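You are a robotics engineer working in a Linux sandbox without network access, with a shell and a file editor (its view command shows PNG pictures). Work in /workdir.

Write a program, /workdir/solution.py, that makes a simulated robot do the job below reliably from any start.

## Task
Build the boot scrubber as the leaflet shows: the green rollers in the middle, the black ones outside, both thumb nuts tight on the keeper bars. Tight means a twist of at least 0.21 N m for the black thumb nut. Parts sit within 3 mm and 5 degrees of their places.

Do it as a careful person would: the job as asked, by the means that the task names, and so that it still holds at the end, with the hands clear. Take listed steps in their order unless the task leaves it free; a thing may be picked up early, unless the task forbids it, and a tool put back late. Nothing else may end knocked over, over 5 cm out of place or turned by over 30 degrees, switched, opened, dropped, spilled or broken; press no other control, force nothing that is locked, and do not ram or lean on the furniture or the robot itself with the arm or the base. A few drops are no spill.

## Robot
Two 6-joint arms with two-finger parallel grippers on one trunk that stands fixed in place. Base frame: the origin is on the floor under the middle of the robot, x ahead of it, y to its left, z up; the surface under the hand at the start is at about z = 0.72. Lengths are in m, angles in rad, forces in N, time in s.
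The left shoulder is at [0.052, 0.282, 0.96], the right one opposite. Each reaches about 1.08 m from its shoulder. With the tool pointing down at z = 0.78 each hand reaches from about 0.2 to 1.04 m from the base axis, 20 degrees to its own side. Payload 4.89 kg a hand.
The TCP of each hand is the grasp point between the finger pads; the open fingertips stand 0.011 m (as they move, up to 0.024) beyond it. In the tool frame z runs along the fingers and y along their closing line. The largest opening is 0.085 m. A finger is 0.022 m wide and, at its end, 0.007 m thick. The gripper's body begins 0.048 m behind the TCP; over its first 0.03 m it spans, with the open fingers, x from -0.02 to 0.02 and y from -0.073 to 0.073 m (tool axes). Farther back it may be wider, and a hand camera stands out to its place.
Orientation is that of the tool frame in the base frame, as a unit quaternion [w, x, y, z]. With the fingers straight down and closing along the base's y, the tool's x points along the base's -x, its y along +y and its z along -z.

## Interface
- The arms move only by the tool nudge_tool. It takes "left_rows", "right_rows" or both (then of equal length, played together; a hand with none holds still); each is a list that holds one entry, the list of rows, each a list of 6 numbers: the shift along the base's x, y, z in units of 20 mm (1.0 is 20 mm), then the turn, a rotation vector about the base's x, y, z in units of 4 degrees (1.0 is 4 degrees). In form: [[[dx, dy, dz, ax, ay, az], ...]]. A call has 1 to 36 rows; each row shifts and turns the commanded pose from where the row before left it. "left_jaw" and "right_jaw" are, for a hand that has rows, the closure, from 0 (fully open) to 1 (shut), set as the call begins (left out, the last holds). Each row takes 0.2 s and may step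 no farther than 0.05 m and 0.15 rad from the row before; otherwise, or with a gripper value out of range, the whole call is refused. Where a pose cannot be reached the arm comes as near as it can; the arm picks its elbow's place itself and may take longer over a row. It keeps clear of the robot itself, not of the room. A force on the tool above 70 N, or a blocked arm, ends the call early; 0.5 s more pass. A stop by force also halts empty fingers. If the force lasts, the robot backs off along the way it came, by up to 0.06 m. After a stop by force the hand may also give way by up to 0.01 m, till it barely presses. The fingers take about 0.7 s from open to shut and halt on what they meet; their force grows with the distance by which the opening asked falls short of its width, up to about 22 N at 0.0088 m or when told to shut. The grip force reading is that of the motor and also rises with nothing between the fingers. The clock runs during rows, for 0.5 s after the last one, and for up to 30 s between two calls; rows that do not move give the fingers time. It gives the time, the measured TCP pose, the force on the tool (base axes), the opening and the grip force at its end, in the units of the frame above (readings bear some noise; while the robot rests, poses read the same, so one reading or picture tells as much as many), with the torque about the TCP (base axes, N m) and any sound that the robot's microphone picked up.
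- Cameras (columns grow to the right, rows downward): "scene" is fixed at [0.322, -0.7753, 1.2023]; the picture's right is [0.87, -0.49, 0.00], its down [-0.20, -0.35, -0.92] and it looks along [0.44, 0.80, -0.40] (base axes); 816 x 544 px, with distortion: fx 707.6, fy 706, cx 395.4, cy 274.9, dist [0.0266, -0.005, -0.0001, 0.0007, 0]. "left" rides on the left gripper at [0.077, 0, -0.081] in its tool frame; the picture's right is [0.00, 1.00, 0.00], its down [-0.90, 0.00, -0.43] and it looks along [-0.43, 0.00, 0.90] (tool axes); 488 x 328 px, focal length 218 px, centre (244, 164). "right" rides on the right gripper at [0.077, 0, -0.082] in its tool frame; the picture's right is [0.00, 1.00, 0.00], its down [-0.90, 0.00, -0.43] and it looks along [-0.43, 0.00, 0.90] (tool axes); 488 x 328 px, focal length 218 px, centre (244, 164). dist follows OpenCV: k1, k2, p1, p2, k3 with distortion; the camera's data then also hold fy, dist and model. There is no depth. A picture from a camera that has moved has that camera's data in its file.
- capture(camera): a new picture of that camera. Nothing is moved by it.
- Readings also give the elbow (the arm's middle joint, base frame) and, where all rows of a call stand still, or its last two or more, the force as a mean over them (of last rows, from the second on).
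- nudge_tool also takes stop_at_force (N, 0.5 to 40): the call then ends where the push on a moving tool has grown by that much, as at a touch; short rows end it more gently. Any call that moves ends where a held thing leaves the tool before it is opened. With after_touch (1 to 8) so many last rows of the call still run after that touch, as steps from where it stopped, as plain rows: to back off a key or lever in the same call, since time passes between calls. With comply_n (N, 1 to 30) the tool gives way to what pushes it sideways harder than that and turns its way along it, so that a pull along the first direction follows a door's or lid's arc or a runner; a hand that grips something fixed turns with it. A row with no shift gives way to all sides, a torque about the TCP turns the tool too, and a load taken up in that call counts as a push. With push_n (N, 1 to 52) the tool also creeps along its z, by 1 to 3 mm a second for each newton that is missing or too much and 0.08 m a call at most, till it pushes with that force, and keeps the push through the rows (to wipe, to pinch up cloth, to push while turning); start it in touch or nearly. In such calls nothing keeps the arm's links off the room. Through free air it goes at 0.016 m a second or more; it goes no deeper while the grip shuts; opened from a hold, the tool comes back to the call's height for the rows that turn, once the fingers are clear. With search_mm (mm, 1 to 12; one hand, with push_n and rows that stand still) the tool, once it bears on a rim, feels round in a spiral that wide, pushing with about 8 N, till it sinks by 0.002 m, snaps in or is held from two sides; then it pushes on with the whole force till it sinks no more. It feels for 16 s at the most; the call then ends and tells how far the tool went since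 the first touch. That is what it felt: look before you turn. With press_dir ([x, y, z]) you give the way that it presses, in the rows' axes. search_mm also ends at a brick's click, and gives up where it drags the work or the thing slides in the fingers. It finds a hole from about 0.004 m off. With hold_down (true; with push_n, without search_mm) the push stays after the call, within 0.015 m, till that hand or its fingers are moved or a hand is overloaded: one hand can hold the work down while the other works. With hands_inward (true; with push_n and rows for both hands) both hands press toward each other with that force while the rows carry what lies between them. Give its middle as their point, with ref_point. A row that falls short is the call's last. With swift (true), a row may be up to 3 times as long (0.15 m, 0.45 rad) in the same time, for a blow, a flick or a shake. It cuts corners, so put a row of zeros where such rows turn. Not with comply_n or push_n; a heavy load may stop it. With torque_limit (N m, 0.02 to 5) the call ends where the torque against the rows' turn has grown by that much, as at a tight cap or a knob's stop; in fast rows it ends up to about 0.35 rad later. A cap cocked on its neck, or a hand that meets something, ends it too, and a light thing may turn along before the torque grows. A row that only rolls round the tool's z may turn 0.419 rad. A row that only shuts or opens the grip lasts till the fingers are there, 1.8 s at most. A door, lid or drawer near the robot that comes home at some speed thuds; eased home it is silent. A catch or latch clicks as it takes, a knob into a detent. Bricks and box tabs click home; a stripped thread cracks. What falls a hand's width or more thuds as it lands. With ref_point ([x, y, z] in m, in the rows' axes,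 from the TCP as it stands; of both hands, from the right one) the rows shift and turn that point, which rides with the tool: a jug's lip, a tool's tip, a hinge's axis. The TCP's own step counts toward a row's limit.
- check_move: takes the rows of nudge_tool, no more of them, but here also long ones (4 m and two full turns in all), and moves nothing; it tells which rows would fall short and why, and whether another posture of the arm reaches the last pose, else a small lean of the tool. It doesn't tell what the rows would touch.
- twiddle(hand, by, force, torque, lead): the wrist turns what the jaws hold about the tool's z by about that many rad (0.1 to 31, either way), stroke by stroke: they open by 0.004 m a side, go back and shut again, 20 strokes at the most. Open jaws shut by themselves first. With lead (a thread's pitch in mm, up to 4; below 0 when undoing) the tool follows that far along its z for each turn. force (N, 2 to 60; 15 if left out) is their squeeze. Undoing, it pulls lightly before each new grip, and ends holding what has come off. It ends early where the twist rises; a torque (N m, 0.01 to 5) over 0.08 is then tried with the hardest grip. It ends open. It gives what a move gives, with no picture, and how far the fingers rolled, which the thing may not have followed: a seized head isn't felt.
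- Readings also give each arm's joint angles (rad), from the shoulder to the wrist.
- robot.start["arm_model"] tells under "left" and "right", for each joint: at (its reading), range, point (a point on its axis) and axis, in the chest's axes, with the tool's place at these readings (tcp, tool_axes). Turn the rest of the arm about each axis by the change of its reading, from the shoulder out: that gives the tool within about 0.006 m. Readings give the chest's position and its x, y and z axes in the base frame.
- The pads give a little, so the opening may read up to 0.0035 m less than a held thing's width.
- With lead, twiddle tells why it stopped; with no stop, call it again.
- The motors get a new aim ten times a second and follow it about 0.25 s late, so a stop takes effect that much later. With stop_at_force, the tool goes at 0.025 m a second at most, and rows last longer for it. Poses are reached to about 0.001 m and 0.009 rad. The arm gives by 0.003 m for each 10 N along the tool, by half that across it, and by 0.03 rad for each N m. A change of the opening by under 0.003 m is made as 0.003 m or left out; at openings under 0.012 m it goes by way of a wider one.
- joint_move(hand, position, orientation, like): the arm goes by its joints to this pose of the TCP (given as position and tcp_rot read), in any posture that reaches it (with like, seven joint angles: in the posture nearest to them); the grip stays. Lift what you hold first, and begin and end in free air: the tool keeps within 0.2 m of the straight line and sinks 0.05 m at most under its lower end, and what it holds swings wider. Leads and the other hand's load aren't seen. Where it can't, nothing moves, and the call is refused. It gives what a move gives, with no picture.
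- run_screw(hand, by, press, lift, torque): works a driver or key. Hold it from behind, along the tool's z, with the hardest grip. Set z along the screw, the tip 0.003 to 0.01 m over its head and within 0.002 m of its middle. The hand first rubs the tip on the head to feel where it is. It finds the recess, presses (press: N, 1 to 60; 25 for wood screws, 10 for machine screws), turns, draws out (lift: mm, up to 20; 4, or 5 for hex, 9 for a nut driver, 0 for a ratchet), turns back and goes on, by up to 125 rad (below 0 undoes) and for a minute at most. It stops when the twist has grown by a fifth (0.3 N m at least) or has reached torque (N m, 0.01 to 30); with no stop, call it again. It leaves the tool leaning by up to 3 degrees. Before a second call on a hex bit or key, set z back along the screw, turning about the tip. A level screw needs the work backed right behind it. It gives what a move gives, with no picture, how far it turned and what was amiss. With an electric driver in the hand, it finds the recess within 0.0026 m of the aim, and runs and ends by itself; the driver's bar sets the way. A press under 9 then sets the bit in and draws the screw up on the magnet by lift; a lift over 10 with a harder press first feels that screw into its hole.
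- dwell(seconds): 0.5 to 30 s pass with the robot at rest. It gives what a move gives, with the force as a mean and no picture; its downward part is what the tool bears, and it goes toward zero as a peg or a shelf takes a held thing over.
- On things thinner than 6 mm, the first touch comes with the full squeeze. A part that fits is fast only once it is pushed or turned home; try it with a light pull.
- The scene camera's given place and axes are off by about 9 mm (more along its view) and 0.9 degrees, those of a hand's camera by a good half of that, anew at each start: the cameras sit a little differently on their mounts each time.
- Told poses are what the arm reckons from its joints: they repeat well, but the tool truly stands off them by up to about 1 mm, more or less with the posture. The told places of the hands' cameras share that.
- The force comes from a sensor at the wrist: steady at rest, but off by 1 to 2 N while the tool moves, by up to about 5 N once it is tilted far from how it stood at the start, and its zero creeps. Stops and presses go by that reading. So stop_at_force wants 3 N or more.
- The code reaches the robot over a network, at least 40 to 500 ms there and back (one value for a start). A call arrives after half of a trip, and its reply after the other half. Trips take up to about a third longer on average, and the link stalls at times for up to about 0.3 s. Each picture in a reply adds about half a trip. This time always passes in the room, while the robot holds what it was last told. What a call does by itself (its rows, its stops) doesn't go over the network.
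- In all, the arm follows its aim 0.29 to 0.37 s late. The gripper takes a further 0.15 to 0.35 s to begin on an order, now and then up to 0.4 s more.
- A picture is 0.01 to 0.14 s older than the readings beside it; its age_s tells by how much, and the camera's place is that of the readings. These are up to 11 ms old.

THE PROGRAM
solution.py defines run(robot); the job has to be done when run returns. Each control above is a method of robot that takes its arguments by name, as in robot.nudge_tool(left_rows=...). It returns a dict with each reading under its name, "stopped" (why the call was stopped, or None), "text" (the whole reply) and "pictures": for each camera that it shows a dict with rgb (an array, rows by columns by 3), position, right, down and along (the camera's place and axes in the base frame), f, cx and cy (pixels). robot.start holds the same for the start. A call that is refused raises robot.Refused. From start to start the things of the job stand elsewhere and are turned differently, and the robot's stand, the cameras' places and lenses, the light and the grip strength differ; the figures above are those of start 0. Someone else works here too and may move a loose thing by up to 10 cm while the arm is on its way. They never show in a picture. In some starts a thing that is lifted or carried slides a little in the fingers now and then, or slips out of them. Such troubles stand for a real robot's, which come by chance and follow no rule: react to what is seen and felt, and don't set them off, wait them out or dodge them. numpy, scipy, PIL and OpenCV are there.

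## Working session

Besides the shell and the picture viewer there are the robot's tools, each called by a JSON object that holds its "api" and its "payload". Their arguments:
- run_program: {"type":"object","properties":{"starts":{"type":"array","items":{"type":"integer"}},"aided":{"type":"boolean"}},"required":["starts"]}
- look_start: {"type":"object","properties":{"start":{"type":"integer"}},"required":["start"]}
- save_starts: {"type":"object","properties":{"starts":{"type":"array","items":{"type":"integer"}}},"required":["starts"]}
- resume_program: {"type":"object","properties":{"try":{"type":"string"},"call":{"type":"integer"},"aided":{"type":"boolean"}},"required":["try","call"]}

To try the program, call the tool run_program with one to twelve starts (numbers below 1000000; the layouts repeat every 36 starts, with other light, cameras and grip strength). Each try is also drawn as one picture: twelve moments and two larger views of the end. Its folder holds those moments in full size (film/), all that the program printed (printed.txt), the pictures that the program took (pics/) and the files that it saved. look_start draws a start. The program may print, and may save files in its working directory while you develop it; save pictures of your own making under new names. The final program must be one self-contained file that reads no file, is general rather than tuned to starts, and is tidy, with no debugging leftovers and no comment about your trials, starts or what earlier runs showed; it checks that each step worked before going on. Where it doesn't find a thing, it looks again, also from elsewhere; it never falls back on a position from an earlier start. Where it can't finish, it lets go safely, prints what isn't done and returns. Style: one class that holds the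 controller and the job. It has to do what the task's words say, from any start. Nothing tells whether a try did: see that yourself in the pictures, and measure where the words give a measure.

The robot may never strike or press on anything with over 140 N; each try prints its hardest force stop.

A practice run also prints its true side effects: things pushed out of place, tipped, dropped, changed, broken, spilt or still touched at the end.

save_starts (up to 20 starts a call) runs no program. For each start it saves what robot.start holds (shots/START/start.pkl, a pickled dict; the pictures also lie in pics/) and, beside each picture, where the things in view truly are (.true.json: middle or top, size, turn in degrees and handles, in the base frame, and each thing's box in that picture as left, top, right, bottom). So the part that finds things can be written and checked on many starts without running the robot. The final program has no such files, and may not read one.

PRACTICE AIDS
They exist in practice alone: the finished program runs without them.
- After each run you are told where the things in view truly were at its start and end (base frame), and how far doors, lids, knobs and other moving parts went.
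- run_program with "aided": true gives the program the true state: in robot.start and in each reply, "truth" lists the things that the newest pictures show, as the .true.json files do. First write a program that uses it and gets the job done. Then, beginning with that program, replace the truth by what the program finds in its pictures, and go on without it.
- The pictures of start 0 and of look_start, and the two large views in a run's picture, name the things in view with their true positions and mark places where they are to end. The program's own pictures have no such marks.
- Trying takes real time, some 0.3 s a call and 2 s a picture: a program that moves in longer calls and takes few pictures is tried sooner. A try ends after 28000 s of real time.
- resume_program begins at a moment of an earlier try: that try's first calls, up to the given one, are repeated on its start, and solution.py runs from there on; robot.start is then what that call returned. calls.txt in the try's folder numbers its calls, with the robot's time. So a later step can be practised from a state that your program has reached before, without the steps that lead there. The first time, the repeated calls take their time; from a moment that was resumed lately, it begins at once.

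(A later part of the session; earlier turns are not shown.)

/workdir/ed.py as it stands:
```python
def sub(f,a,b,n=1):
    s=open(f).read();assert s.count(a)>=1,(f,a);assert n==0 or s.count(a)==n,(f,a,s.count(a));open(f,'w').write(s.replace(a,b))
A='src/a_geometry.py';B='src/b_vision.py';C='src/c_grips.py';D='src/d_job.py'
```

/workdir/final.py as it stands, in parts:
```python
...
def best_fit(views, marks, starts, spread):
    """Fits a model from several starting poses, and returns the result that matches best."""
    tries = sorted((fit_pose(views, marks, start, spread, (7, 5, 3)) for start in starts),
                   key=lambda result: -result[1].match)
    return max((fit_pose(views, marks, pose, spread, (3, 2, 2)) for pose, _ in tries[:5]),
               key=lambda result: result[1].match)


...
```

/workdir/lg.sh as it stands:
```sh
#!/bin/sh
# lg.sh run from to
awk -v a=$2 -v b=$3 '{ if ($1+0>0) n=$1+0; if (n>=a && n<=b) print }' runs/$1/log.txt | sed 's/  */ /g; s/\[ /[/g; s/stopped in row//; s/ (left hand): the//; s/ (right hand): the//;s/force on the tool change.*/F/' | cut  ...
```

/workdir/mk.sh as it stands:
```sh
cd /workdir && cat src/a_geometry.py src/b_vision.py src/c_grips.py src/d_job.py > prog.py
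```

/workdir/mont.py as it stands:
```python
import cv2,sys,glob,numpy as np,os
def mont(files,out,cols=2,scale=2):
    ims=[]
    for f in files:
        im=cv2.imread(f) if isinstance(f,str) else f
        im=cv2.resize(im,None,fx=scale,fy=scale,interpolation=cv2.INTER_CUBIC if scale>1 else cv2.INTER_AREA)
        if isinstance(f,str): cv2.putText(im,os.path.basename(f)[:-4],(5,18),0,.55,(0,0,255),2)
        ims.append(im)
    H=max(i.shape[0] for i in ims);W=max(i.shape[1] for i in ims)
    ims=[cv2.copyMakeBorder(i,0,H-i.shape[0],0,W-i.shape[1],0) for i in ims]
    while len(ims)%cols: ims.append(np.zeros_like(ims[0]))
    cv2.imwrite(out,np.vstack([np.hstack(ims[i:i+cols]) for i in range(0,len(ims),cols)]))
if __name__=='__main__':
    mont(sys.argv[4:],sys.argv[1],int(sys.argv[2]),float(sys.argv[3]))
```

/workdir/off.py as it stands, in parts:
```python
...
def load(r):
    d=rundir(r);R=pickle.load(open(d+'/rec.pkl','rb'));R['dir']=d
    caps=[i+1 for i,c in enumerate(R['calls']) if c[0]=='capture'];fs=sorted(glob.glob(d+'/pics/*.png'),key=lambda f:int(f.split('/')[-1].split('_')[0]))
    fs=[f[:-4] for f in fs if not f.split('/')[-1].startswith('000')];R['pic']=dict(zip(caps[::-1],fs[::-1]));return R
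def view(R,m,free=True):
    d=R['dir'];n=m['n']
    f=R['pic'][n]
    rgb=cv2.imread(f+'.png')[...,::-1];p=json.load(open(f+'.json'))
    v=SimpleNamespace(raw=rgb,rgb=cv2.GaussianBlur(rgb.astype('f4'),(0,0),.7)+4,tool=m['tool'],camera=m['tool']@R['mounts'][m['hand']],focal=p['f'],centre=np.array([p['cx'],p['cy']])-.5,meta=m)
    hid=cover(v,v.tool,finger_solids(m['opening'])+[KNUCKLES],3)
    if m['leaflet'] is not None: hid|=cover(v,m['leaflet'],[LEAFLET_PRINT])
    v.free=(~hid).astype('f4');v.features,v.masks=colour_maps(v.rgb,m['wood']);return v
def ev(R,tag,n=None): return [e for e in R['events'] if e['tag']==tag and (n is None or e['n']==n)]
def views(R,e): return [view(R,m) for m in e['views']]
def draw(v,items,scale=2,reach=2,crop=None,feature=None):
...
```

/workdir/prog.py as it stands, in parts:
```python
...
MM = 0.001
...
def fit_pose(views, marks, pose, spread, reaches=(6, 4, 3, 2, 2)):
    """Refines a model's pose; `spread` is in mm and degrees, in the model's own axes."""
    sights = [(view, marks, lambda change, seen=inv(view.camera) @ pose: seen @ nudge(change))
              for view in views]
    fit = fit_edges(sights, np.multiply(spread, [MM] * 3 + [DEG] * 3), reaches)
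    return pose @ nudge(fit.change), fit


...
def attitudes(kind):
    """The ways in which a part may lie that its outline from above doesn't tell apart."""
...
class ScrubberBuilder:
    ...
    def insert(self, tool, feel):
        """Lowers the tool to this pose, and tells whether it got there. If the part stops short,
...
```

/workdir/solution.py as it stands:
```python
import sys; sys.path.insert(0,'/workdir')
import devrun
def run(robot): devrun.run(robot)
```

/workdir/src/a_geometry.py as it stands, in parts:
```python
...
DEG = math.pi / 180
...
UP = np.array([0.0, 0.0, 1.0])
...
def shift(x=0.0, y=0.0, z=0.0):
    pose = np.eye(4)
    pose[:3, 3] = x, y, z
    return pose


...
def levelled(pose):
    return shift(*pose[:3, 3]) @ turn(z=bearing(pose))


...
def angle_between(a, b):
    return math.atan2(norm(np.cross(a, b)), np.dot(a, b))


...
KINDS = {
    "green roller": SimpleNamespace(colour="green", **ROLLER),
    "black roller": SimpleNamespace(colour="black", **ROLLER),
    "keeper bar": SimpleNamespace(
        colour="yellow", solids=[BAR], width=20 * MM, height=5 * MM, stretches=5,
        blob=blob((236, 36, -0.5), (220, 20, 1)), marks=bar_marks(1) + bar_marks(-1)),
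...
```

```bash
cd /workdir && sh lg.sh 043_start285 200 236; echo; sh lg.sh 043_start302 310 345; echo; sh lg.sh 043_start324 245 275; echo; python3 - <<'E'
import pickle,glob,numpy as np,sys
sys.path.insert(0,'.')
for d in sorted(glob.glob('runs/043_*')):
    R=pickle.load(open(d+'/rec.pkl','rb'));o=d[9:]
    for tag in('calib','follow','inspect','pre','held','sits'):
        E=[e for e in R['events'] if e['tag']==tag and e['fit'][2]>20]
        o+=f" | {tag} {min(e['fit'][1] for e in E):.2f}"
        if 'share' in E[0]: o+=f" s{min(e['share'] for e in E):.2f}"
    print(o,'leaflet',sum(e['tag']=='leaflet' for e in R['events']),'/',sum(e['tag']=='survey' for e in R['events']),'cloth',max(len(e['snap']['cloth']) for e in R['events'])//2)
E
```

```text
203 t352 r follow m0.92 n280 d[0. -0.5 -0.1][0. 0. -0.1] err[-0.2 -1.8 0.7] 0.00
203 t352 r sits far green roller m0.78 n159 d[-0.5 0.2 -1. ][0.3 0.3 0. ] share 0.77 err[0.7 -1.3 -0.3] dyaw 0.0
203 t352 r sits near green roller m0.77 n167 d[0.5 -0.6 -0.6][-0.3 0.4 0.2] share 0.75 err[0.4 -1.3 0.2] dyaw 0.2
203 t352 r sits far black roller m0.77 n155 d[0.4 -0.1 -0.4][-0.4 0.1 0. ] share 0.82 err[-0. -1.4 0.3] dyaw 0.0
203 t352 r sits near black roller m0.71 n176 d[-0.1 -0.3 -0.5][0.3 0.4 -0. ] share 0.78 err[0.1 -0.9 0.3] dyaw -0.0
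209 t367 r inspect keeper bar m0.77 n358 d[0.2 0. 0.1][-0.1 0.1 -0.1] share 0.85 err[-0.2 -1.5 4.5] dyaw -0.1 tilt 42/0
212 t378 r pre keeper bar m0.90 n167 d[0. 1.1 0.5][-0.6 -0. 0.3] share 0.90 err[-0.2 -1. 5.6] dyaw 0.1 tilt 42/0
 plan 14.0 grip[0. 24.1 10.7] pitch0 take c1.5 w35 lean24 put c6.5 w28 lean24 None
217 >> Trying again: the fingers did not close on the keeper bar.
227 t410 r follow m0.93 n281 d[-0.2 0.2 0. ][0. 0. 0.] err[-0.3 -1.6 0.8] 0.02
227 t410 r sits far green roller m0.76 n160 d[-0.4 0.2 -0.9][0.3 0.2 -0.1] share 0.75 err[0.4 -1. -0.1] dyaw -0.0
227 t410 r sits near green roller m0.75 n168 d[0.5 -0.6 -0.5][-0.3 0.5 0.2] share 0.76 err[0.3 -1.1 0.3] dyaw 0.2
227 t410 r sits far black roller m0.78 n156 d[0.4 -0.2 -0.5][-0.5 0.3 -0.1] share 0.82 err[-0.2 -1.1 0.2] dyaw -0.1
227 t410 r sits near black roller m0.71 n176 d[0. -0.3 -0.5][0.2 0.5 -0. ] share 0.78 err[0. -0.6 0.3] dyaw -0.0

317 t660 l inspect thumb nut m0.66 n139 d[-0.1 -0.1 -0.1][1.1 -0.8 0. ] share 0.94 err[0.4 -0.7 0.9] tilt 1/0
320 t670 l pre thumb nut m0.90 n38 d[-0.3 0.1 0. ][-0. -0. -0.] share 0.90 err[0.1 -0.6 0.9] tilt 1/0
 plan 1.9 grip[-2.5 0. 17.7] pitch8 take c0.2 w44 lean8 put c0.7 w37 lean8 left thumb nut
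325 >> Trying again: the fingers did not close on the thumb nut.
336 t721 r follow m0.90 n373 d[0.1 0.1 -0.2][0. 0. 0.] err[-0.6 0.4 -1.4] -0.15
336 t721 r sits far green roller m0.87 n51 d[0.5 -0.8 -0.6][-0.1 0.3 0.1] share 0.78 err[0.2 0.9 -2. ] dyaw -0.0
336 t721 r sits near green roller m0.88 n51 d[0.5 -0.2 -0.8][-0. 0.1 0.4] share 0.78 err[-0.4 1. -2.2] dyaw 0.3
336 t721 r sits far black roller m0.89 n48 d[-0.1 -0.6 -0.8][0.3 0.2 -0. ] share 0.87 err[-0. 1.2 -2.2] dyaw -0.2
336 t721 r sits near black roller m0.88 n54 d[-0.4 -0.3 -0.1][0. -0.4 -0.1] share 0.83 err[-0.3 0.2 -1.5] dyaw -0.3
336 t721 r sits right keeper bar m0.81 n400 d[-0.3 -0. 0.2][0.8 0. -0.1] share 0.76 err[-0.2 0.4 -1.2] dyaw -0.2 tilt 1/180
336 t721 r sits left keeper bar m0.75 n400 d[0.4 -0.2 0.6][1.6 -0.1 0.1] share 0.79 err[-0. 0.3 -0.8] dyaw -0.0 tilt 2/0

250 t443 r inspect keeper bar m0.84 n384 d[-0. -0.8 -0.2][-11.3 0. -0. ] share 0.87 err[-0.8 -0.7 -1.2] dyaw 0.3 tilt 0/0
254 t455 l pre keeper bar m0.97 n191 d[0.9 -0.1 0.5][0. -0.2 0.2] share 0.90 err[0.1 -0.7 -0.8] dyaw 0.5 tilt 0/0
 plan 1.5 grip[0. 0. 20.8] pitch0 take c0.3 w36 lean0 put c0.7 w29 lean0 left keeper bar
256 >> Trying again: the fingers met something on their way to the keeper bar.
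267 t491 r follow m0.87 n289 d[-0. -0.1 -0.1][0. 0. 0.] err[-0.7 -0.6 0.1] -0.07
267 t491 r sits far green roller m0.79 n104 d[-0. 0.1 -0.8][0.1 0.4 -0. ] share 0.79 err[-0.8 0.4 -0.6] dyaw -0.1
267 t491 r sits near green roller m0.76 n107 d[-0.4 0.1 -0.9][-0.2 0.2 0.3] share 0.79 err[-0.8 0.1 -0.8] dyaw 0.3
267 t491 r sits far black roller m0.76 n105 d[0. -0.2 -1. ][0.7 -0. -0.4] share 0.85 err[-0.5 0.4 -0.9] dyaw -0.4
267 t491 r sits near black roller m0.73 n115 d[0.1 0.6 -0.4][-0.3 0.5 0.1] share 0.83 err[-1.3 -0.4 -0.3] dyaw 0.0
267 t491 r sits right keeper bar m0.80 n382 d[0.4 -0.2 -0.4][-2.7 0.2 0.1] share 0.75 err[-1.4 0.2 -0.2] dyaw 0.0 tilt 3/0

start204 | calib 0.94 | follow 0.84 | inspect 0.77 s0.70 | pre 0.78 s0.86 | held 0.72 | sits 0.68 s0.70 leaflet 1 / 1 cloth 1
start213 | calib 0.93 | follow 0.85 | inspect 0.71 s0.70 | pre 0.76 s0.86 | held 0.75 | sits 0.70 s0.69 leaflet 1 / 1 cloth 1
start230 | calib 0.94 | follow 0.87 | inspect 0.65 s0.70 | pre 0.75 s0.87 | held 0.73 | sits 0.64 s0.72 leaflet 1 / 1 cloth 1
start266 | calib 0.95 | follow 0.86 | inspect 0.62 s0.74 | pre 0.79 s0.89 | held 0.75 | sits 0.69 s0.75 leaflet 1 / 1 cloth 1
start269 | calib 0.93 | follow 0.87 | inspect 0.62 s0.68 | pre 0.78 s0.85 | held 0.71 | sits 0.69 s0.75 leaflet 1 / 1 cloth 1
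start285 | calib 0.93 | follow 0.81 | inspect 0.68 s0.70 | pre 0.77 s0.87 | held 0.72 | sits 0.70 s0.65 leaflet 2 / 2 cloth 1
start288 | calib 0.94 | follow 0.82 | inspect 0.78 s0.70 | pre 0.78 s0.83 | held 0.76 | sits 0.69 s0.70 leaflet 1 / 1 cloth 1
start302 | calib 0.93 | follow 0.84 | inspect 0.66 s0.69 | pre 0.79 s0.72 | held 0.70 | sits 0.68 s0.74 leaflet 4 / 4 cloth 1
start313 | calib 0.94 | follow 0.85 | inspect 0.77 s0.69 | pre 0.76 s0.84 | held 0.64 | sits 0.70 s0.69 leaflet 1 / 1 cloth 1
start322 | calib 0.94 | follow 0.84 | inspect 0.76 s0.69 | pre 0.00 s0.00 | held 0.65 | sits 0.73 s0.64 leaflet 3 / 3 cloth 1
start324 | calib 0.94 | follow 0.83 | inspect 0.81 s0.75 | pre 0.79 s0.88 | held 0.67 | sits 0.68 s0.72 leaflet 2 / 2 cloth 1
start87 | calib 0.94 | follow 0.86 | inspect 0.74 s0.72 | pre 0.77 s0.86 | held 0.78 | sits 0.67 s0.66 leaflet 1 / 1 cloth 1
```

```bash
cd /workdir && python3 - <<'E'
import pickle,numpy as np
for r,a,b,nm in(('043_start302',318,330,'thumb'),('043_start324',252,262,'keeper'),('043_start285',207,222,'keeper')):
    R=pickle.load(open(f'runs/{r}/rec.pkl','rb'));print(r)
    for i in range(a,b):
        n,kw,res,tx=R['calls'][i-1]
        T=[(t['centre'],t['tilt']) for t in res.get('truth') or [] if nm in t['name']]
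        h='left' if r!='043_start285' else 'right'
        print(i,n,kw,res.get(h+'_position'),res.get(h+'_gripper_width'),(res.get('stopped') or '')[:50],T)
E
sh lg.sh 043_start285 228 262 | grep -v sits; cat t8.py; grep -n "def attitudes" -A22 src/*.py; grep -n "def tidied" -A28 src/*.py
```

```text
043_start302
318 nudge_tool {'stop_at_force': 9, 'left_jaw': 0.4835680751173709} [0.9143, 0.111, 0.8026] 0.0436  [([0.924, 0.111, 0.728], 0), ([0.762, -0.449, 0.73], 19)]
319 dwell {'seconds': 0.5} [0.9142, 0.1109, 0.8026] 0.0436  [([0.924, 0.111, 0.728], 0), ([0.762, -0.449, 0.73], 19)]
320 capture {'camera': 'left'} None None  [([0.924, 0.111, 0.728], 0), ([0.762, -0.449, 0.73], 19)]
321 nudge_tool {'stop_at_force': 9} [0.9155, 0.1096, 0.7889] 0.0436  [([0.924, 0.111, 0.728], 0), ([0.762, -0.449, 0.73], 19)]
322 nudge_tool {'stop_at_force': 6} [0.9211, 0.1109, 0.749] 0.0436  [([0.947, 0.045, 0.728], 0), ([0.762, -0.449, 0.73], 19)]
323 nudge_tool {'left_jaw': 1.0} [0.9211, 0.1109, 0.749] 0.0  [([0.947, 0.045, 0.728], 0), ([0.762, -0.449, 0.73], 19)]
324 nudge_tool {'left_jaw': 0.4835680751173709} [0.9211, 0.1109, 0.749] 0.0436  [([0.947, 0.045, 0.728], 0), ([0.762, -0.449, 0.73], 19)]
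325 nudge_tool {} [0.9131, 0.1103, 0.8033] 0.0436  [([0.947, 0.045, 0.728], 0), ([0.762, -0.449, 0.73], 19)]
326 nudge_tool {} [0.9056, 0.1101, 0.8527] 0.0436  [([0.947, 0.045, 0.728], 0), ([0.762, -0.449, 0.73], 19)]
327 nudge_tool {'stop_at_force': 9, 'left_jaw': 0.0} [0.4491, 0.3093, 1.0307] 0.0848  [([0.947, 0.045, 0.728], 0), ([0.762, -0.449, 0.73], 19)]
328 nudge_tool {'right_jaw': 0.0} [0.4491, 0.3094, 1.0308] 0.0848  [([0.947, 0.045, 0.728], 0), ([0.762, -0.449, 0.73], 19)]
329 dwell {'seconds': 0.5} [0.4494, 0.3094, 1.0306] 0.0848  [([0.947, 0.045, 0.728], 0), ([0.762, -0.449, 0.73], 19)]
043_start324
252 nudge_tool {'left_jaw': 0.5774647887323943} [0.6814, 0.2388, 0.8132] 0.0357  [([0.682, 0.239, 0.738], 0), ([0.774, -0.161, 0.774], 0)]
253 dwell {'seconds': 0.5} [0.6813, 0.2388, 0.8132] 0.0357  [([0.682, 0.239, 0.738], 0), ([0.774, -0.161, 0.774], 0)]
254 capture {'camera': 'left'} None None  [([0.682, 0.239, 0.738], 0), ([0.774, -0.161, 0.774], 0)]
255 nudge_tool {} [0.6814, 0.239, 0.7983] 0.0357  [([0.682, 0.239, 0.738], 0), ([0.774, -0.161, 0.774], 0)]
256 nudge_tool {'stop_at_force': 6} [0.6828, 0.2378, 0.7664] 0.0357 stopped in row 11 (left hand): the force on the to [([0.736, 0.219, 0.738], 0), ([0.774, -0.161, 0.774], 0)]
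257 nudge_tool {} [0.6823, 0.2386, 0.8168] 0.0357  [([0.736, 0.219, 0.738], 0), ([0.774, -0.161, 0.774], 0)]
258 nudge_tool {'stop_at_force': 9, 'left_jaw': 0.0} [0.4504, 0.3093, 1.0297] 0.0853  [([0.736, 0.219, 0.738], 0), ([0.774, -0.161, 0.774], 0)]
259 nudge_tool {'right_jaw': 0.0} [0.4503, 0.3092, 1.0296] 0.0853  [([0.736, 0.219, 0.738], 0), ([0.774, -0.161, 0.774], 0)]
260 dwell {'seconds': 0.5} [0.4504, 0.3091, 1.0296] 0.0853  [([0.736, 0.219, 0.738], 0), ([0.774, -0.161, 0.774], 0)]
261 capture {'camera': 'right'} None None  [([0.736, 0.219, 0.738], 0), ([0.774, -0.161, 0.774], 0)]
043_start285
207 nudge_tool {'right_jaw': 0.0} [0.8212, -0.2742, 0.8799] 0.0853  [([0.806, 0.372, 0.738], 0), ([0.823, -0.25, 0.738], 0)]
208 dwell {'seconds': 0.5} [0.8212, -0.2742, 0.8798] 0.0853  [([0.806, 0.372, 0.738], 0), ([0.823, -0.25, 0.738], 0)]
209 capture {'camera': 'right'} None None  [([0.806, 0.372, 0.738], 0), ([0.823, -0.25, 0.738], 0)]
210 nudge_tool {'right_jaw': 0.5880601132250326} [0.8233, -0.2183, 0.8165] 0.0356  [([0.806, 0.372, 0.738], 0), ([0.823, -0.25, 0.738], 0)]
211 dwell {'seconds': 0.5} [0.8234, -0.2183, 0.8168] 0.0356  [([0.806, 0.372, 0.738], 0), ([0.823, -0.25, 0.738], 0)]
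212 capture {'camera': 'right'} None None  [([0.806, 0.372, 0.738], 0), ([0.823, -0.25, 0.738], 0)]
213 nudge_tool {} [0.8226, -0.2229, 0.8043] 0.0356  [([0.806, 0.372, 0.738], 0), ([0.823, -0.25, 0.738], 0)]
214 nudge_tool {'stop_at_force': 6} [0.8228, -0.2407, 0.7674] 0.0356  [([0.806, 0.372, 0.738], 0), ([0.823, -0.25, 0.738], 0)]
215 nudge_tool {'right_jaw': 1.0} [0.823, -0.241, 0.7671] 0.0  [([0.806, 0.372, 0.738], 0), ([0.823, -0.259, 0.738], 0)]
216 nudge_tool {'right_jaw': 0.5880601132250326} [0.823, -0.241, 0.7671] 0.0348  [([0.806, 0.372, 0.738], 0), ([0.823, -0.259, 0.738], 0)]
217 nudge_tool {} [0.8234, -0.2181, 0.8179] 0.0348  [([0.806, 0.372, 0.738], 0), ([0.823, -0.259, 0.738], 0)]
218 nudge_tool {} [0.8232, -0.1979, 0.8628] 0.0348  [([0.806, 0.372, 0.738], 0), ([0.823, -0.259, 0.738], 0)]
219 nudge_tool {'stop_at_force': 9, 'right_jaw': 0.0} [0.797, 0.0271, 0.9249] 0.0853  [([0.806, 0.372, 0.738], 0), ([0.823, -0.259, 0.738], 0)]
220 dwell {'seconds': 0.5} [0.797, 0.0269, 0.925] 0.0853  [([0.806, 0.372, 0.738], 0), ([0.823, -0.259, 0.738], 0)]
221 capture {'camera': 'right'} None None  [([0.806, 0.372, 0.738], 0), ([0.823, -0.259, 0.738], 0)]
240 t428 l leaflet [224. -16.] -4
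240 t428 l survey ke[-17 333 5]s1.78; ke[-1 -299 6]s1.80; th[114 363 9]s1.96; th[14 -395 1]s1.71
246 t450 l inspect keeper bar m0.86 n380 d[0. -0.4 0.1][-4.5 0.1 -0. ] share 0.85 err[0.7 -0.3 1.1] dyaw -0.3 tilt 0/0
249 t458 l pre keeper bar m0.97 n205 d[0.5 0.4 -0.4][-0. 0.2 0.1] share 0.92 err[1. 0.3 0.7] dyaw -0.2 tilt 0/0
 plan 0.8 grip[0. 0. 20.8] pitch0 take c0.1 w36 lean0 put c0.7 w29 lean0 left keeper bar
256 t475 l held keeper bar m0.88 n132 d[-0.1 0.1 -0.1][-0. 0.1 0.2] err[1.5 0.5 0.7] dyaw 0.2 tilt 0/0 other 0.89 [-0.1 0.1 -0.1] 0 start err[1.5 0.4 0.9] dyaw 0.0 tilt 0/0
256 t475 l follow m0.86 n68 d[0.1 0.5 0.1][0. 0. 0.] err[0.7 -0. 1.4] 0.04
261 t482 l entry left keeper bar
262 t487 l insert keeper bar h-0.8 F[0.8, 0.1, 0.7] T[-0.02, 0.09, -0.01] w20.0 g29.6  22 F
262 t487 l seated left keeper bar
from off import *
R=load(sys.argv[1]);ims=[]
for n in sys.argv[2:]:
  for e in R['events']:
    if e['n']==int(n) and 'views' in e and 'pose' in e:
        kind=[k for k in KINDS if e['a'] and k in e['a'][0]]
        for v in views(R,e): ims.append(draw(v,[(KINDS[kind[0]].marks,e['pose'])] if kind else [],1.6))
import math
k=2 if len(ims)>1 else 1
while len(ims)%k: ims.append(ims[0]*0)
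cv2.imwrite('v.png',np.vstack([np.hstack(ims[i:i+k]) for i in range(0,len(ims),k)]))
src/c_grips.py:110:def attitudes(kind):
src/c_grips.py-111-    """The ways in which a part may lie that its outline from above doesn't tell apart."""
src/c_grips.py-112-    if kind == "thumb nut":
src/c_grips.py-113-        return [turn(), turn(x=math.pi)] + [turn(z=azimuth * DEG) @ turn(y=tilt * DEG)
src/c_grips.py-114-                                            for tilt in (28, 58, 90, 125)
src/c_grips.py-115-                                            for azimuth in range(0, 360, 45)]
src/c_grips.py-116-    rolls = (0, 45, 90, 135) if kind == "keeper bar" else (0,)
src/c_grips.py-117-    return [shift(z=rise * MM) @ turn(y=pitch * DEG) @ turn(x=roll * DEG)
src/c_grips.py-118-            for rise in (0, -12, 12) for pitch in (0, -8, 8, -18, 18) for roll in rolls]
src/c_grips.py-119-
src/c_grips.py-120-
src/c_grips.py-121-def slides(kind):
src/c_grips.py-122-    """Ways in which a held part may have slid and turned between the fingers."""
src/c_grips.py-123-    near = (0, -6, 6) if kind == "thumb nut" else (0, -7, 7, -14, 14, -21, 21)
src/c_grips.py-124-    far = () if kind == "thumb nut" else range(28, 106, 7)
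src/c_grips.py-125-    return ([shift(x * MM, 0, z * MM) @ turn(y=pitch * DEG)
src/c_grips.py-126-             for x in near for z in (0, -6) for pitch in (0, -6, 6, -14, 14)]
src/c_grips.py-127-            + [shift(s * x * MM) for x in far for s in SIDES])
src/c_grips.py-128-
src/c_grips.py-129-
src/c_grips.py-130-def resting_spots(kind):
src/c_grips.py-131-    """Where on the board a part can be laid down, as (cost, pose in the kit's axes). It may be
src/c_grips.py-132-    let go at a slant from which it falls flat. A nut on its head is first stood on edge, best
src/c_grips.py:91:def tidied(kind, pose, ahead):
src/c_grips.py-92-    """The same pose of a part, with its axes chosen as level and upright as its shape allows.
src/c_grips.py-93-    A bar with a face nearly on top is taken to rest on the opposite one."""
src/c_grips.py-94-    x, y, z = pose[:3, :3].T
src/c_grips.py-95-    upright = (UP - x[2] * x) / max(norm(UP - x[2] * x), 1e-9)
src/c_grips.py-96-    if kind == "thumb nut":
src/c_grips.py-97-        y = np.cross(z, ahead) if abs(z[2]) > 0.99 else np.cross(UP, z)
src/c_grips.py-98-        x = np.cross(y / norm(y), z)
src/c_grips.py-99-    elif kind != "keeper bar" or abs(z @ upright) > math.cos(15 * DEG):
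src/c_grips.py-100-        z = upright
src/c_grips.py-101-    elif abs(y @ upright) > math.cos(15 * DEG):
src/c_grips.py-102-        z = np.cross(x, upright)
src/c_grips.py-103-    elif z[2] < 0:
src/c_grips.py-104-        z = -z
src/c_grips.py-105-    result = pose.copy()
src/c_grips.py-106-    result[:3, :3] = np.c_[x, np.cross(z, x), z]
src/c_grips.py-107-    return result
src/c_grips.py-108-
src/c_grips.py-109-
src/c_grips.py-110-def attitudes(kind):
src/c_grips.py-111-    """The ways in which a part may lie that its outline from above doesn't tell apart."""
src/c_grips.py-112-    if kind == "thumb nut":
src/c_grips.py-113-        return [turn(), turn(x=math.pi)] + [turn(z=azimuth * DEG) @ turn(y=tilt * DEG)
src/c_grips.py-114-                                            for tilt in (28, 58, 90, 125)
src/c_grips.py-115-                                            for azimuth in range(0, 360, 45)]
src/c_grips.py-116-    rolls = (0, 45, 90, 135) if kind == "keeper bar" else (0,)
src/c_grips.py-117-    return [shift(z=rise * MM) @ turn(y=pitch * DEG) @ turn(x=roll * DEG)
src/c_grips.py-118-            for rise in (0, -12, 12) for pitch in (0, -8, 8, -18, 18) for roll in rolls]
src/c_grips.py-119-
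```

```bash
cd /workdir && python3 - <<'E'
from ed import *
sub('off.py',"rgb=cv2.GaussianBlur(rgb.astype('f4'),(0,0),.7)+4,","rgb=cv2.GaussianBlur(rgb.astype('f4'),(0,0),.7)/R['events'][-1].get('snap',{}).get('casts',{}).get(m['hand'],np.float32(1))+4,")
E
cat > k6.py <<'E'
from off import *
R=load('043_start285');e=ev(R,'inspect',209)[0];V=views(R,e);K=KINDS['keeper bar']
res=[]
for a,s in zip(attitudes('keeper bar'),e['level']@attitudes('keeper bar')):
    p,f=fit_pose(V,K.marks,s,(6,4,5,15,4,3),(7,5,3));p2,f2=fit_pose(V,K.marks,p,(6,4,5,15,4,3),(3,2,2))
    res.append((round(f.match,2),round(f2.match,2),round(angle_between(p2[:3,2],UP)/DEG),round(p2[2,3]*1000,1),int(f2.points)))
print(sorted(res,reverse=True)[:25])
flat=shift(z=.738-e['pose'][2,3])@levelled(e['pose'])
print(fit_pose(V,K.marks,flat,(6,4,5,0,1,3))[1])
cv2.imwrite('v.png',np.vstack([np.hstack([draw(v,[(K.marks,p)],2.6,crop=(p[:3,3],250,60)) for p in(e['pose'],flat)]) for v in V]+[np.hstack([draw(v,[],2.6,crop=(flat[:3,3],250,60),feature='yellow') for v in V])]))
E
python3 k6.py | sed 's/np.float64//g'; grep -n "def bar_marks" -A22 src/a_geometry.py
```

```text
[((0.81), (0.68), 177, (738.7), 377), ((0.78), (0.77), 42, (742.5), 358), ((0.78), (0.77), 42, (742.5), 357), ((0.77), (0.77), 42, (742.5), 358), ((0.77), (0.77), 42, (742.5), 358), ((0.77), (0.77), 42, (742.5), 358), ((0.77), (0.77), 42, (742.5), 358), ((0.77), (0.77), 42, (742.5), 358), ((0.77), (0.77), 42, (742.5), 358), ((0.77), (0.77), 42, (742.5), 357), ((0.77), (0.77), 42, (742.5), 357), ((0.77), (0.77), 42, (742.5), 357), ((0.76), (0.77), 42, (742.6), 358), ((0.76), (0.77), 42, (742.5), 358), ((0.76), (0.77), 42, (742.5), 358), ((0.76), (0.68), 175, (739.0), 377), ((0.75), (0.68), 174, (739.1), 377), ((0.74), (0.89), 178, (738.4), 379),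 ((0.74), (0.77), 42, (742.5), 357), ((0.73), (0.68), 177, (738.7), 377), ((0.73), (0.64), 5, (738.0), 375), ((0.72), (0.79), 177, (738.9), 380), ((0.72), (0.69), 179, (738.5), 377), ((0.71), (0.87), 176, (738.2), 381), ((0.71), (0.77), 174, (739.9), 381)]
Fit(change=array([-0.,  0.,  0.,  0.,  0.,  0.]), match=(0.6492971438178641), points=(377.02972005902757))
177:def bar_marks(s):
178-    """The bar's wide face on side s, with its holes, and its narrow face on that side."""
179-    corners = vertices(BAR)
180-    return [Mark("yellow", [corners[corners[:, 2] * s > 0]], s * UP, 0.3),
181-            Mark("hole", holes((-56, 0, 56), 6 * s, 3.5), s * UP, 0.55),
182-            Mark("yellow", [corners[corners[:, 1] * s > 0]], np.array([0, s, 0]), 0.4)]
183-
184-
185-def fitted_bar_marks(side):
186-    """The top of the bar on this side of the frame: its pins in their holes, its stud, and
187-    its long edges, each only where no side face shows under it."""
188-    stud = np.vstack(holes([0], 48, 3.5) + holes([0], 61.5, 3))
189-    marks = [Mark("hole", holes((-56, 56), 48, 3.5) + [stud])]
190-    marks += [Mark("yellow", edges((s * -108, s * 10, s * 108, s * 10, 48)), (0, -s, 0), 0)
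191-              for s in SIDES]
192-    return [mark._replace(pieces=[piece + (0, side * 0.1, 0) for piece in mark.pieces])
193-            for mark in marks]
194-
195-
196-FLOOR_MARKS = [Mark("steel", edges(*[(s * 109.7, s * a, s * 109.7, s * b, 4)
197-                                     for s in SIDES for a, b in ((80, 27), (-27, -80))]))]
198-STUD_MARKS = [Mark("hole", [vertices(solid((-3, 3), (s * 97, s * 103), (48, 61.7), 2), 12)])
199-              for s in SIDES]
```

View /workdir/v.png

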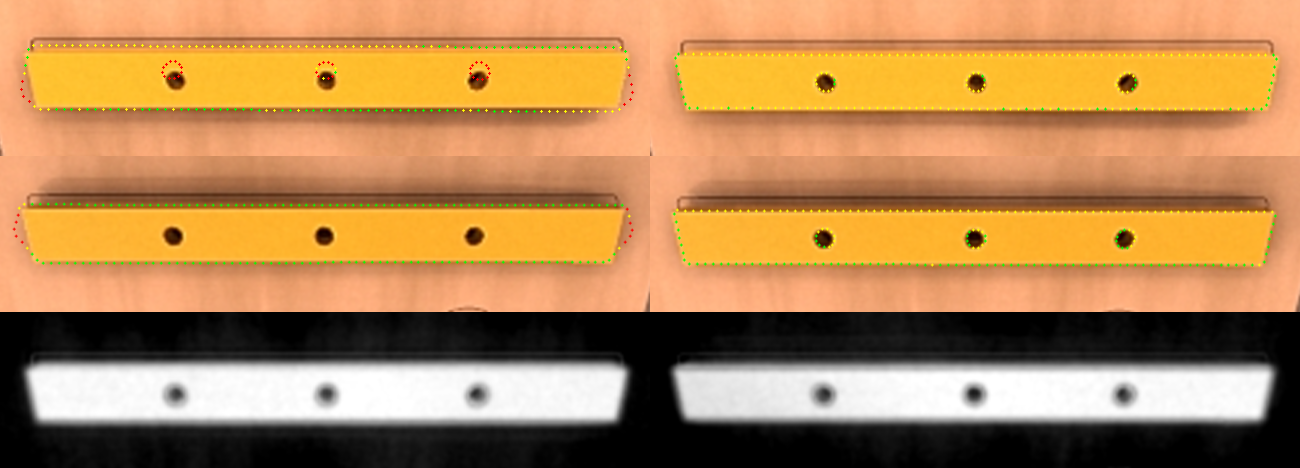

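```bash
cd /workdir && cat > k7.py <<'E'
from off import *
import os,multiprocessing as mp
K=KINDS['keeper bar'];sp=(6,4,5,15,4,3);A=np.array(attitudes('keeper bar'))
def job(d):
    out=[]
    try: R=load(os.path.basename(d))
    except Exception: return out
    for e in ev(R,'inspect'):
        if e['a'][0]!='keeper bar' or 'level' not in e or not e['views'] or not e['views'][-1]['truth']: continue
        T=[t for t in e['views'][-1]['truth'] if 'keeper' in t['name'] and norm(np.array(t['centre'])-e['level'][:3,3])<.04]
        if not T: continue
        t=T[0];tt=min(t['tilt'],180-t['tilt'])
        V=views(R,e)
        for v in V: v.free=v.free
        tries=sorted((fit_pose(V,K.marks,s,sp,(7,5,3)) for s in e['level']@A),key=lambda r:-r[1].match)
        ref=[fit_pose(V,K.marks,p,sp,(3,2,2)) for p,_ in tries]
        out.append((os.path.basename(d),e['n'],tt,t['centre'],[(p,f.match) for p,f in tries],[(p,f.match) for p,f in ref]))
    return out
if __name__=='__main__':
    ds=[d for d in sorted(glob.glob('runs/0[234]*_start*')) if os.path.exists(d+'/rec.pkl') and int(d[5:8])>=26]
    print(len(ds))
    with mp.Pool(2) as P: res=sum(P.map(job,ds,1),[])
    pickle.dump(res,open('k7.pkl','wb'));print(len(res))
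E
OMP_NUM_THREADS=1 OPENBLAS_NUM_THREADS=1 timeout 570 python3 k7.py
```

```text
42
282
```

```bash
cd /workdir && cat > k8.py <<'E'
from off import *
res=pickle.load(open('k7.pkl','rb'))
tilt=lambda p:min(angle_between(p[:3,2],UP),angle_between(p[:3,2],-UP))/DEG
def same(a,b): return norm((a-b)[:3,3])<1*MM and min(angle_between(a[:3,2],b[:3,2]),angle_between(a[:3,2],-b[:3,2]))<3*DEG
def old(T,F): return max(F[:5],key=lambda r:r[1])
def ded(T,F,n=5):
    I=[]
    for i,(p,_) in enumerate(T):
        if len(I)<n and not any(same(p,T[j][0]) for j in I): I.append(i)
    return max((F[i] for i in I),key=lambda r:r[1])
def allf(T,F): return max(F,key=lambda r:r[1])
def prior(T,F,w=.1): return max(F,key=lambda r:r[1]-w*(15<tilt(r[0])<75))
for f in(old,ded,allf,prior):
    bad=[(d,n,tt,round(tilt(f(T,F)[0])),round(f(T,F)[1],2)) for d,n,tt,c,T,F in res if abs(tilt(f(T,F)[0])-tt)>17]
    print(f.__name__,len(bad),bad)
print('odd true',[(tt,round(max([m for p,m in F if abs(tilt(p)-tt)<12],default=0),2),round(max([m for p,m in F if not 15<tilt(p)<75],default=0),2)) for d,n,tt,c,T,F in res if 15<tt<75])
g=sorted((round(max([m for p,m in F if abs(tilt(p)-tt)<15],default=0)-max([m for p,m in F if abs(tilt(p)-tt)>25],default=0),2),d,n) for d,n,tt,c,T,F in res if not 15<tt<75)
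print(g[:12])
E
python3 k8.py | sed 's/np.float64//g'
```

```text
old 1 [('043_start285', 209, 0, 42, (0.77))]
ded 0 []
allf 0 []
prior 0 []
odd true [(45, (0.97), (0.78))]
[((0.04), '027_start44', 610), ((0.04), '032_start53', 344), ((0.05), '032_start53', 355), ((0.06), '028_start44', 393), ((0.06), '028_start44', 828), ((0.06), '028_start44', 1379), ((0.06), '032_start53', 408), ((0.07), '028_start44', 509), ((0.07), '028_start44', 712), ((0.07), '028_start44', 857), ((0.08), '027_start50', 404), ((0.08), '028_start44', 915)]
```

```bash
cd /workdir && python3 - <<'E'
from ed import *
sub(B,'''    """Fits a model from several starting poses, and returns the result that matches best."""
    tries = sorted((fit_pose(views, marks, start, spread, (7, 5, 3)) for start in starts),
                   key=lambda result: -result[1].match)
    return max((fit_pose(views, marks, pose, spread, (3, 2, 2)) for pose, _ in tries[:5]),
''','''    """Fits a model from several starting poses, refines the best results that differ from one
    another, and returns the one that matches best."""
    rivals = []
    for pose, _ in sorted((fit_pose(views, marks, start, spread, (7, 5, 3)) for start in starts),
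                          key=lambda result: -result[1].match):
        if all(norm((pose - rival)[:3, 3]) > 1 * MM or norm((pose - rival)[:3, 2]) > 3 * DEG
               for rival in rivals):
            rivals.append(pose)
    return max((fit_pose(views, marks, pose, spread, (3, 2, 2)) for pose in rivals[:8]),
''')
E
cat >> k8.py <<'E'
def same(a,b): return not(norm((a-b)[:3,3])>1*MM or norm((a-b)[:3,2])>3*DEG)
print('signed',[(d,n) for d,n,tt,c,T,F in res if abs(tilt(ded(T,F,8)[0])-tt)>17])
E
python3 k8.py | tail -1; sh mk.sh && python3 strip.py && cp final.py solution.py && diff final_v1.py final.py; python3 -c "
import ast;ast.parse(open('/workdir/solution.py').read())"; awk 'length>100' solution.py | wc -l
```

```text
signed []
1610 lines; long: []
348a349,353
> def colour_cast(grey_pixels):
>     """A camera's tint, as the ratios of its red, green and blue to its green."""
>     return np.median((grey_pixels + 1) / (grey_pixels[:, 1:2] + 1), axis=0)
> 
> 
351c356
<     return (red - blue > 0.24) & (red - blue < 0.6) & (red > green) & (green > 4.2)
---
>     return (red - blue > 0.18) & (red - blue < 0.55) & (red > green) & (green > 4.0)
467,470c472,480
<     """Fits a model from several starting poses, and returns the result that matches best."""
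<     tries = sorted((fit_pose(views, marks, start, spread, (7, 5, 3)) for start in starts),
<                    key=lambda result: -result[1].match)
<     return max((fit_pose(views, marks, pose, spread, (3, 2, 2)) for pose, _ in tries[:5]),
---
>     """Fits a model from several starting poses, refines the best results that differ from one
>     another, and returns the one that matches best."""
>     rivals = []
>     for pose, _ in sorted((fit_pose(views, marks, start, spread, (7, 5, 3)) for start in starts),
>                           key=lambda result: -result[1].match):
>         if all(norm((pose - rival)[:3, 3]) > 1 * MM or norm((pose - rival)[:3, 2]) > 3 * DEG
>                for rival in rivals):
>             rivals.append(pose)
>     return max((fit_pose(views, marks, pose, spread, (3, 2, 2)) for pose in rivals[:8]),
711c721,722
<         self.woods = {h: np.array([170.0, 142.0, 115.0]) for h in HANDS}
---
>         self.casts = {}                         # the cameras' tints, as the grey fingers show them
>         self.woods = {h: np.array([165.0, 145.0, 120.0]) for h in HANDS}
890c901
<             rgb=cv2.GaussianBlur(np.asarray(picture["rgb"], np.float32), (0, 0), 0.7) + 4,
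---
>             rgb=cv2.GaussianBlur(np.asarray(picture["rgb"], np.float32), (0, 0), 0.7),
893,894c904,908
<         hidden = cover(view, tool, finger_solids(self.opening(hand)) + [KNUCKLES],
<                        3 if hand in self.kits else 14)
---
>         fingers = finger_solids(self.opening(hand))
>         if hand not in self.casts:
>             self.casts[hand] = colour_cast(view.rgb[cover(view, tool, fingers)])
>         view.rgb = view.rgb / self.casts[hand] + 4
>         hidden = cover(view, tool, fingers + [KNUCKLES], 3 if hand in self.kits else 14)
975c989,990
<         """Looks for the board from where the hands are, then from higher up and to the sides."""
---
>         """Looks for the board from where the hands are, then from higher up and to the sides.
>         When an earlier find has not held, it takes all of these looks."""
977d991
<         kit = self.spot_kit(views)
979,983c993,998
<             if kit is None:
<                 self.hand = hand
<                 self.go(shift(z=0.12) @ PARKED[hand] @ turn(z=yaw * DEG), opening=FULL_OPENING)
<                 views.append(self.look())
<                 kit = self.spot_kit(views)
---
>             if self.kit is None and self.spot_kit(views) is not None:
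>                 break
>             self.hand = hand
>             self.go(shift(z=0.12) @ PARKED[hand] @ turn(z=yaw * DEG), opening=FULL_OPENING)
>             views.append(self.look())
>         kit = self.spot_kit(views)
0
```

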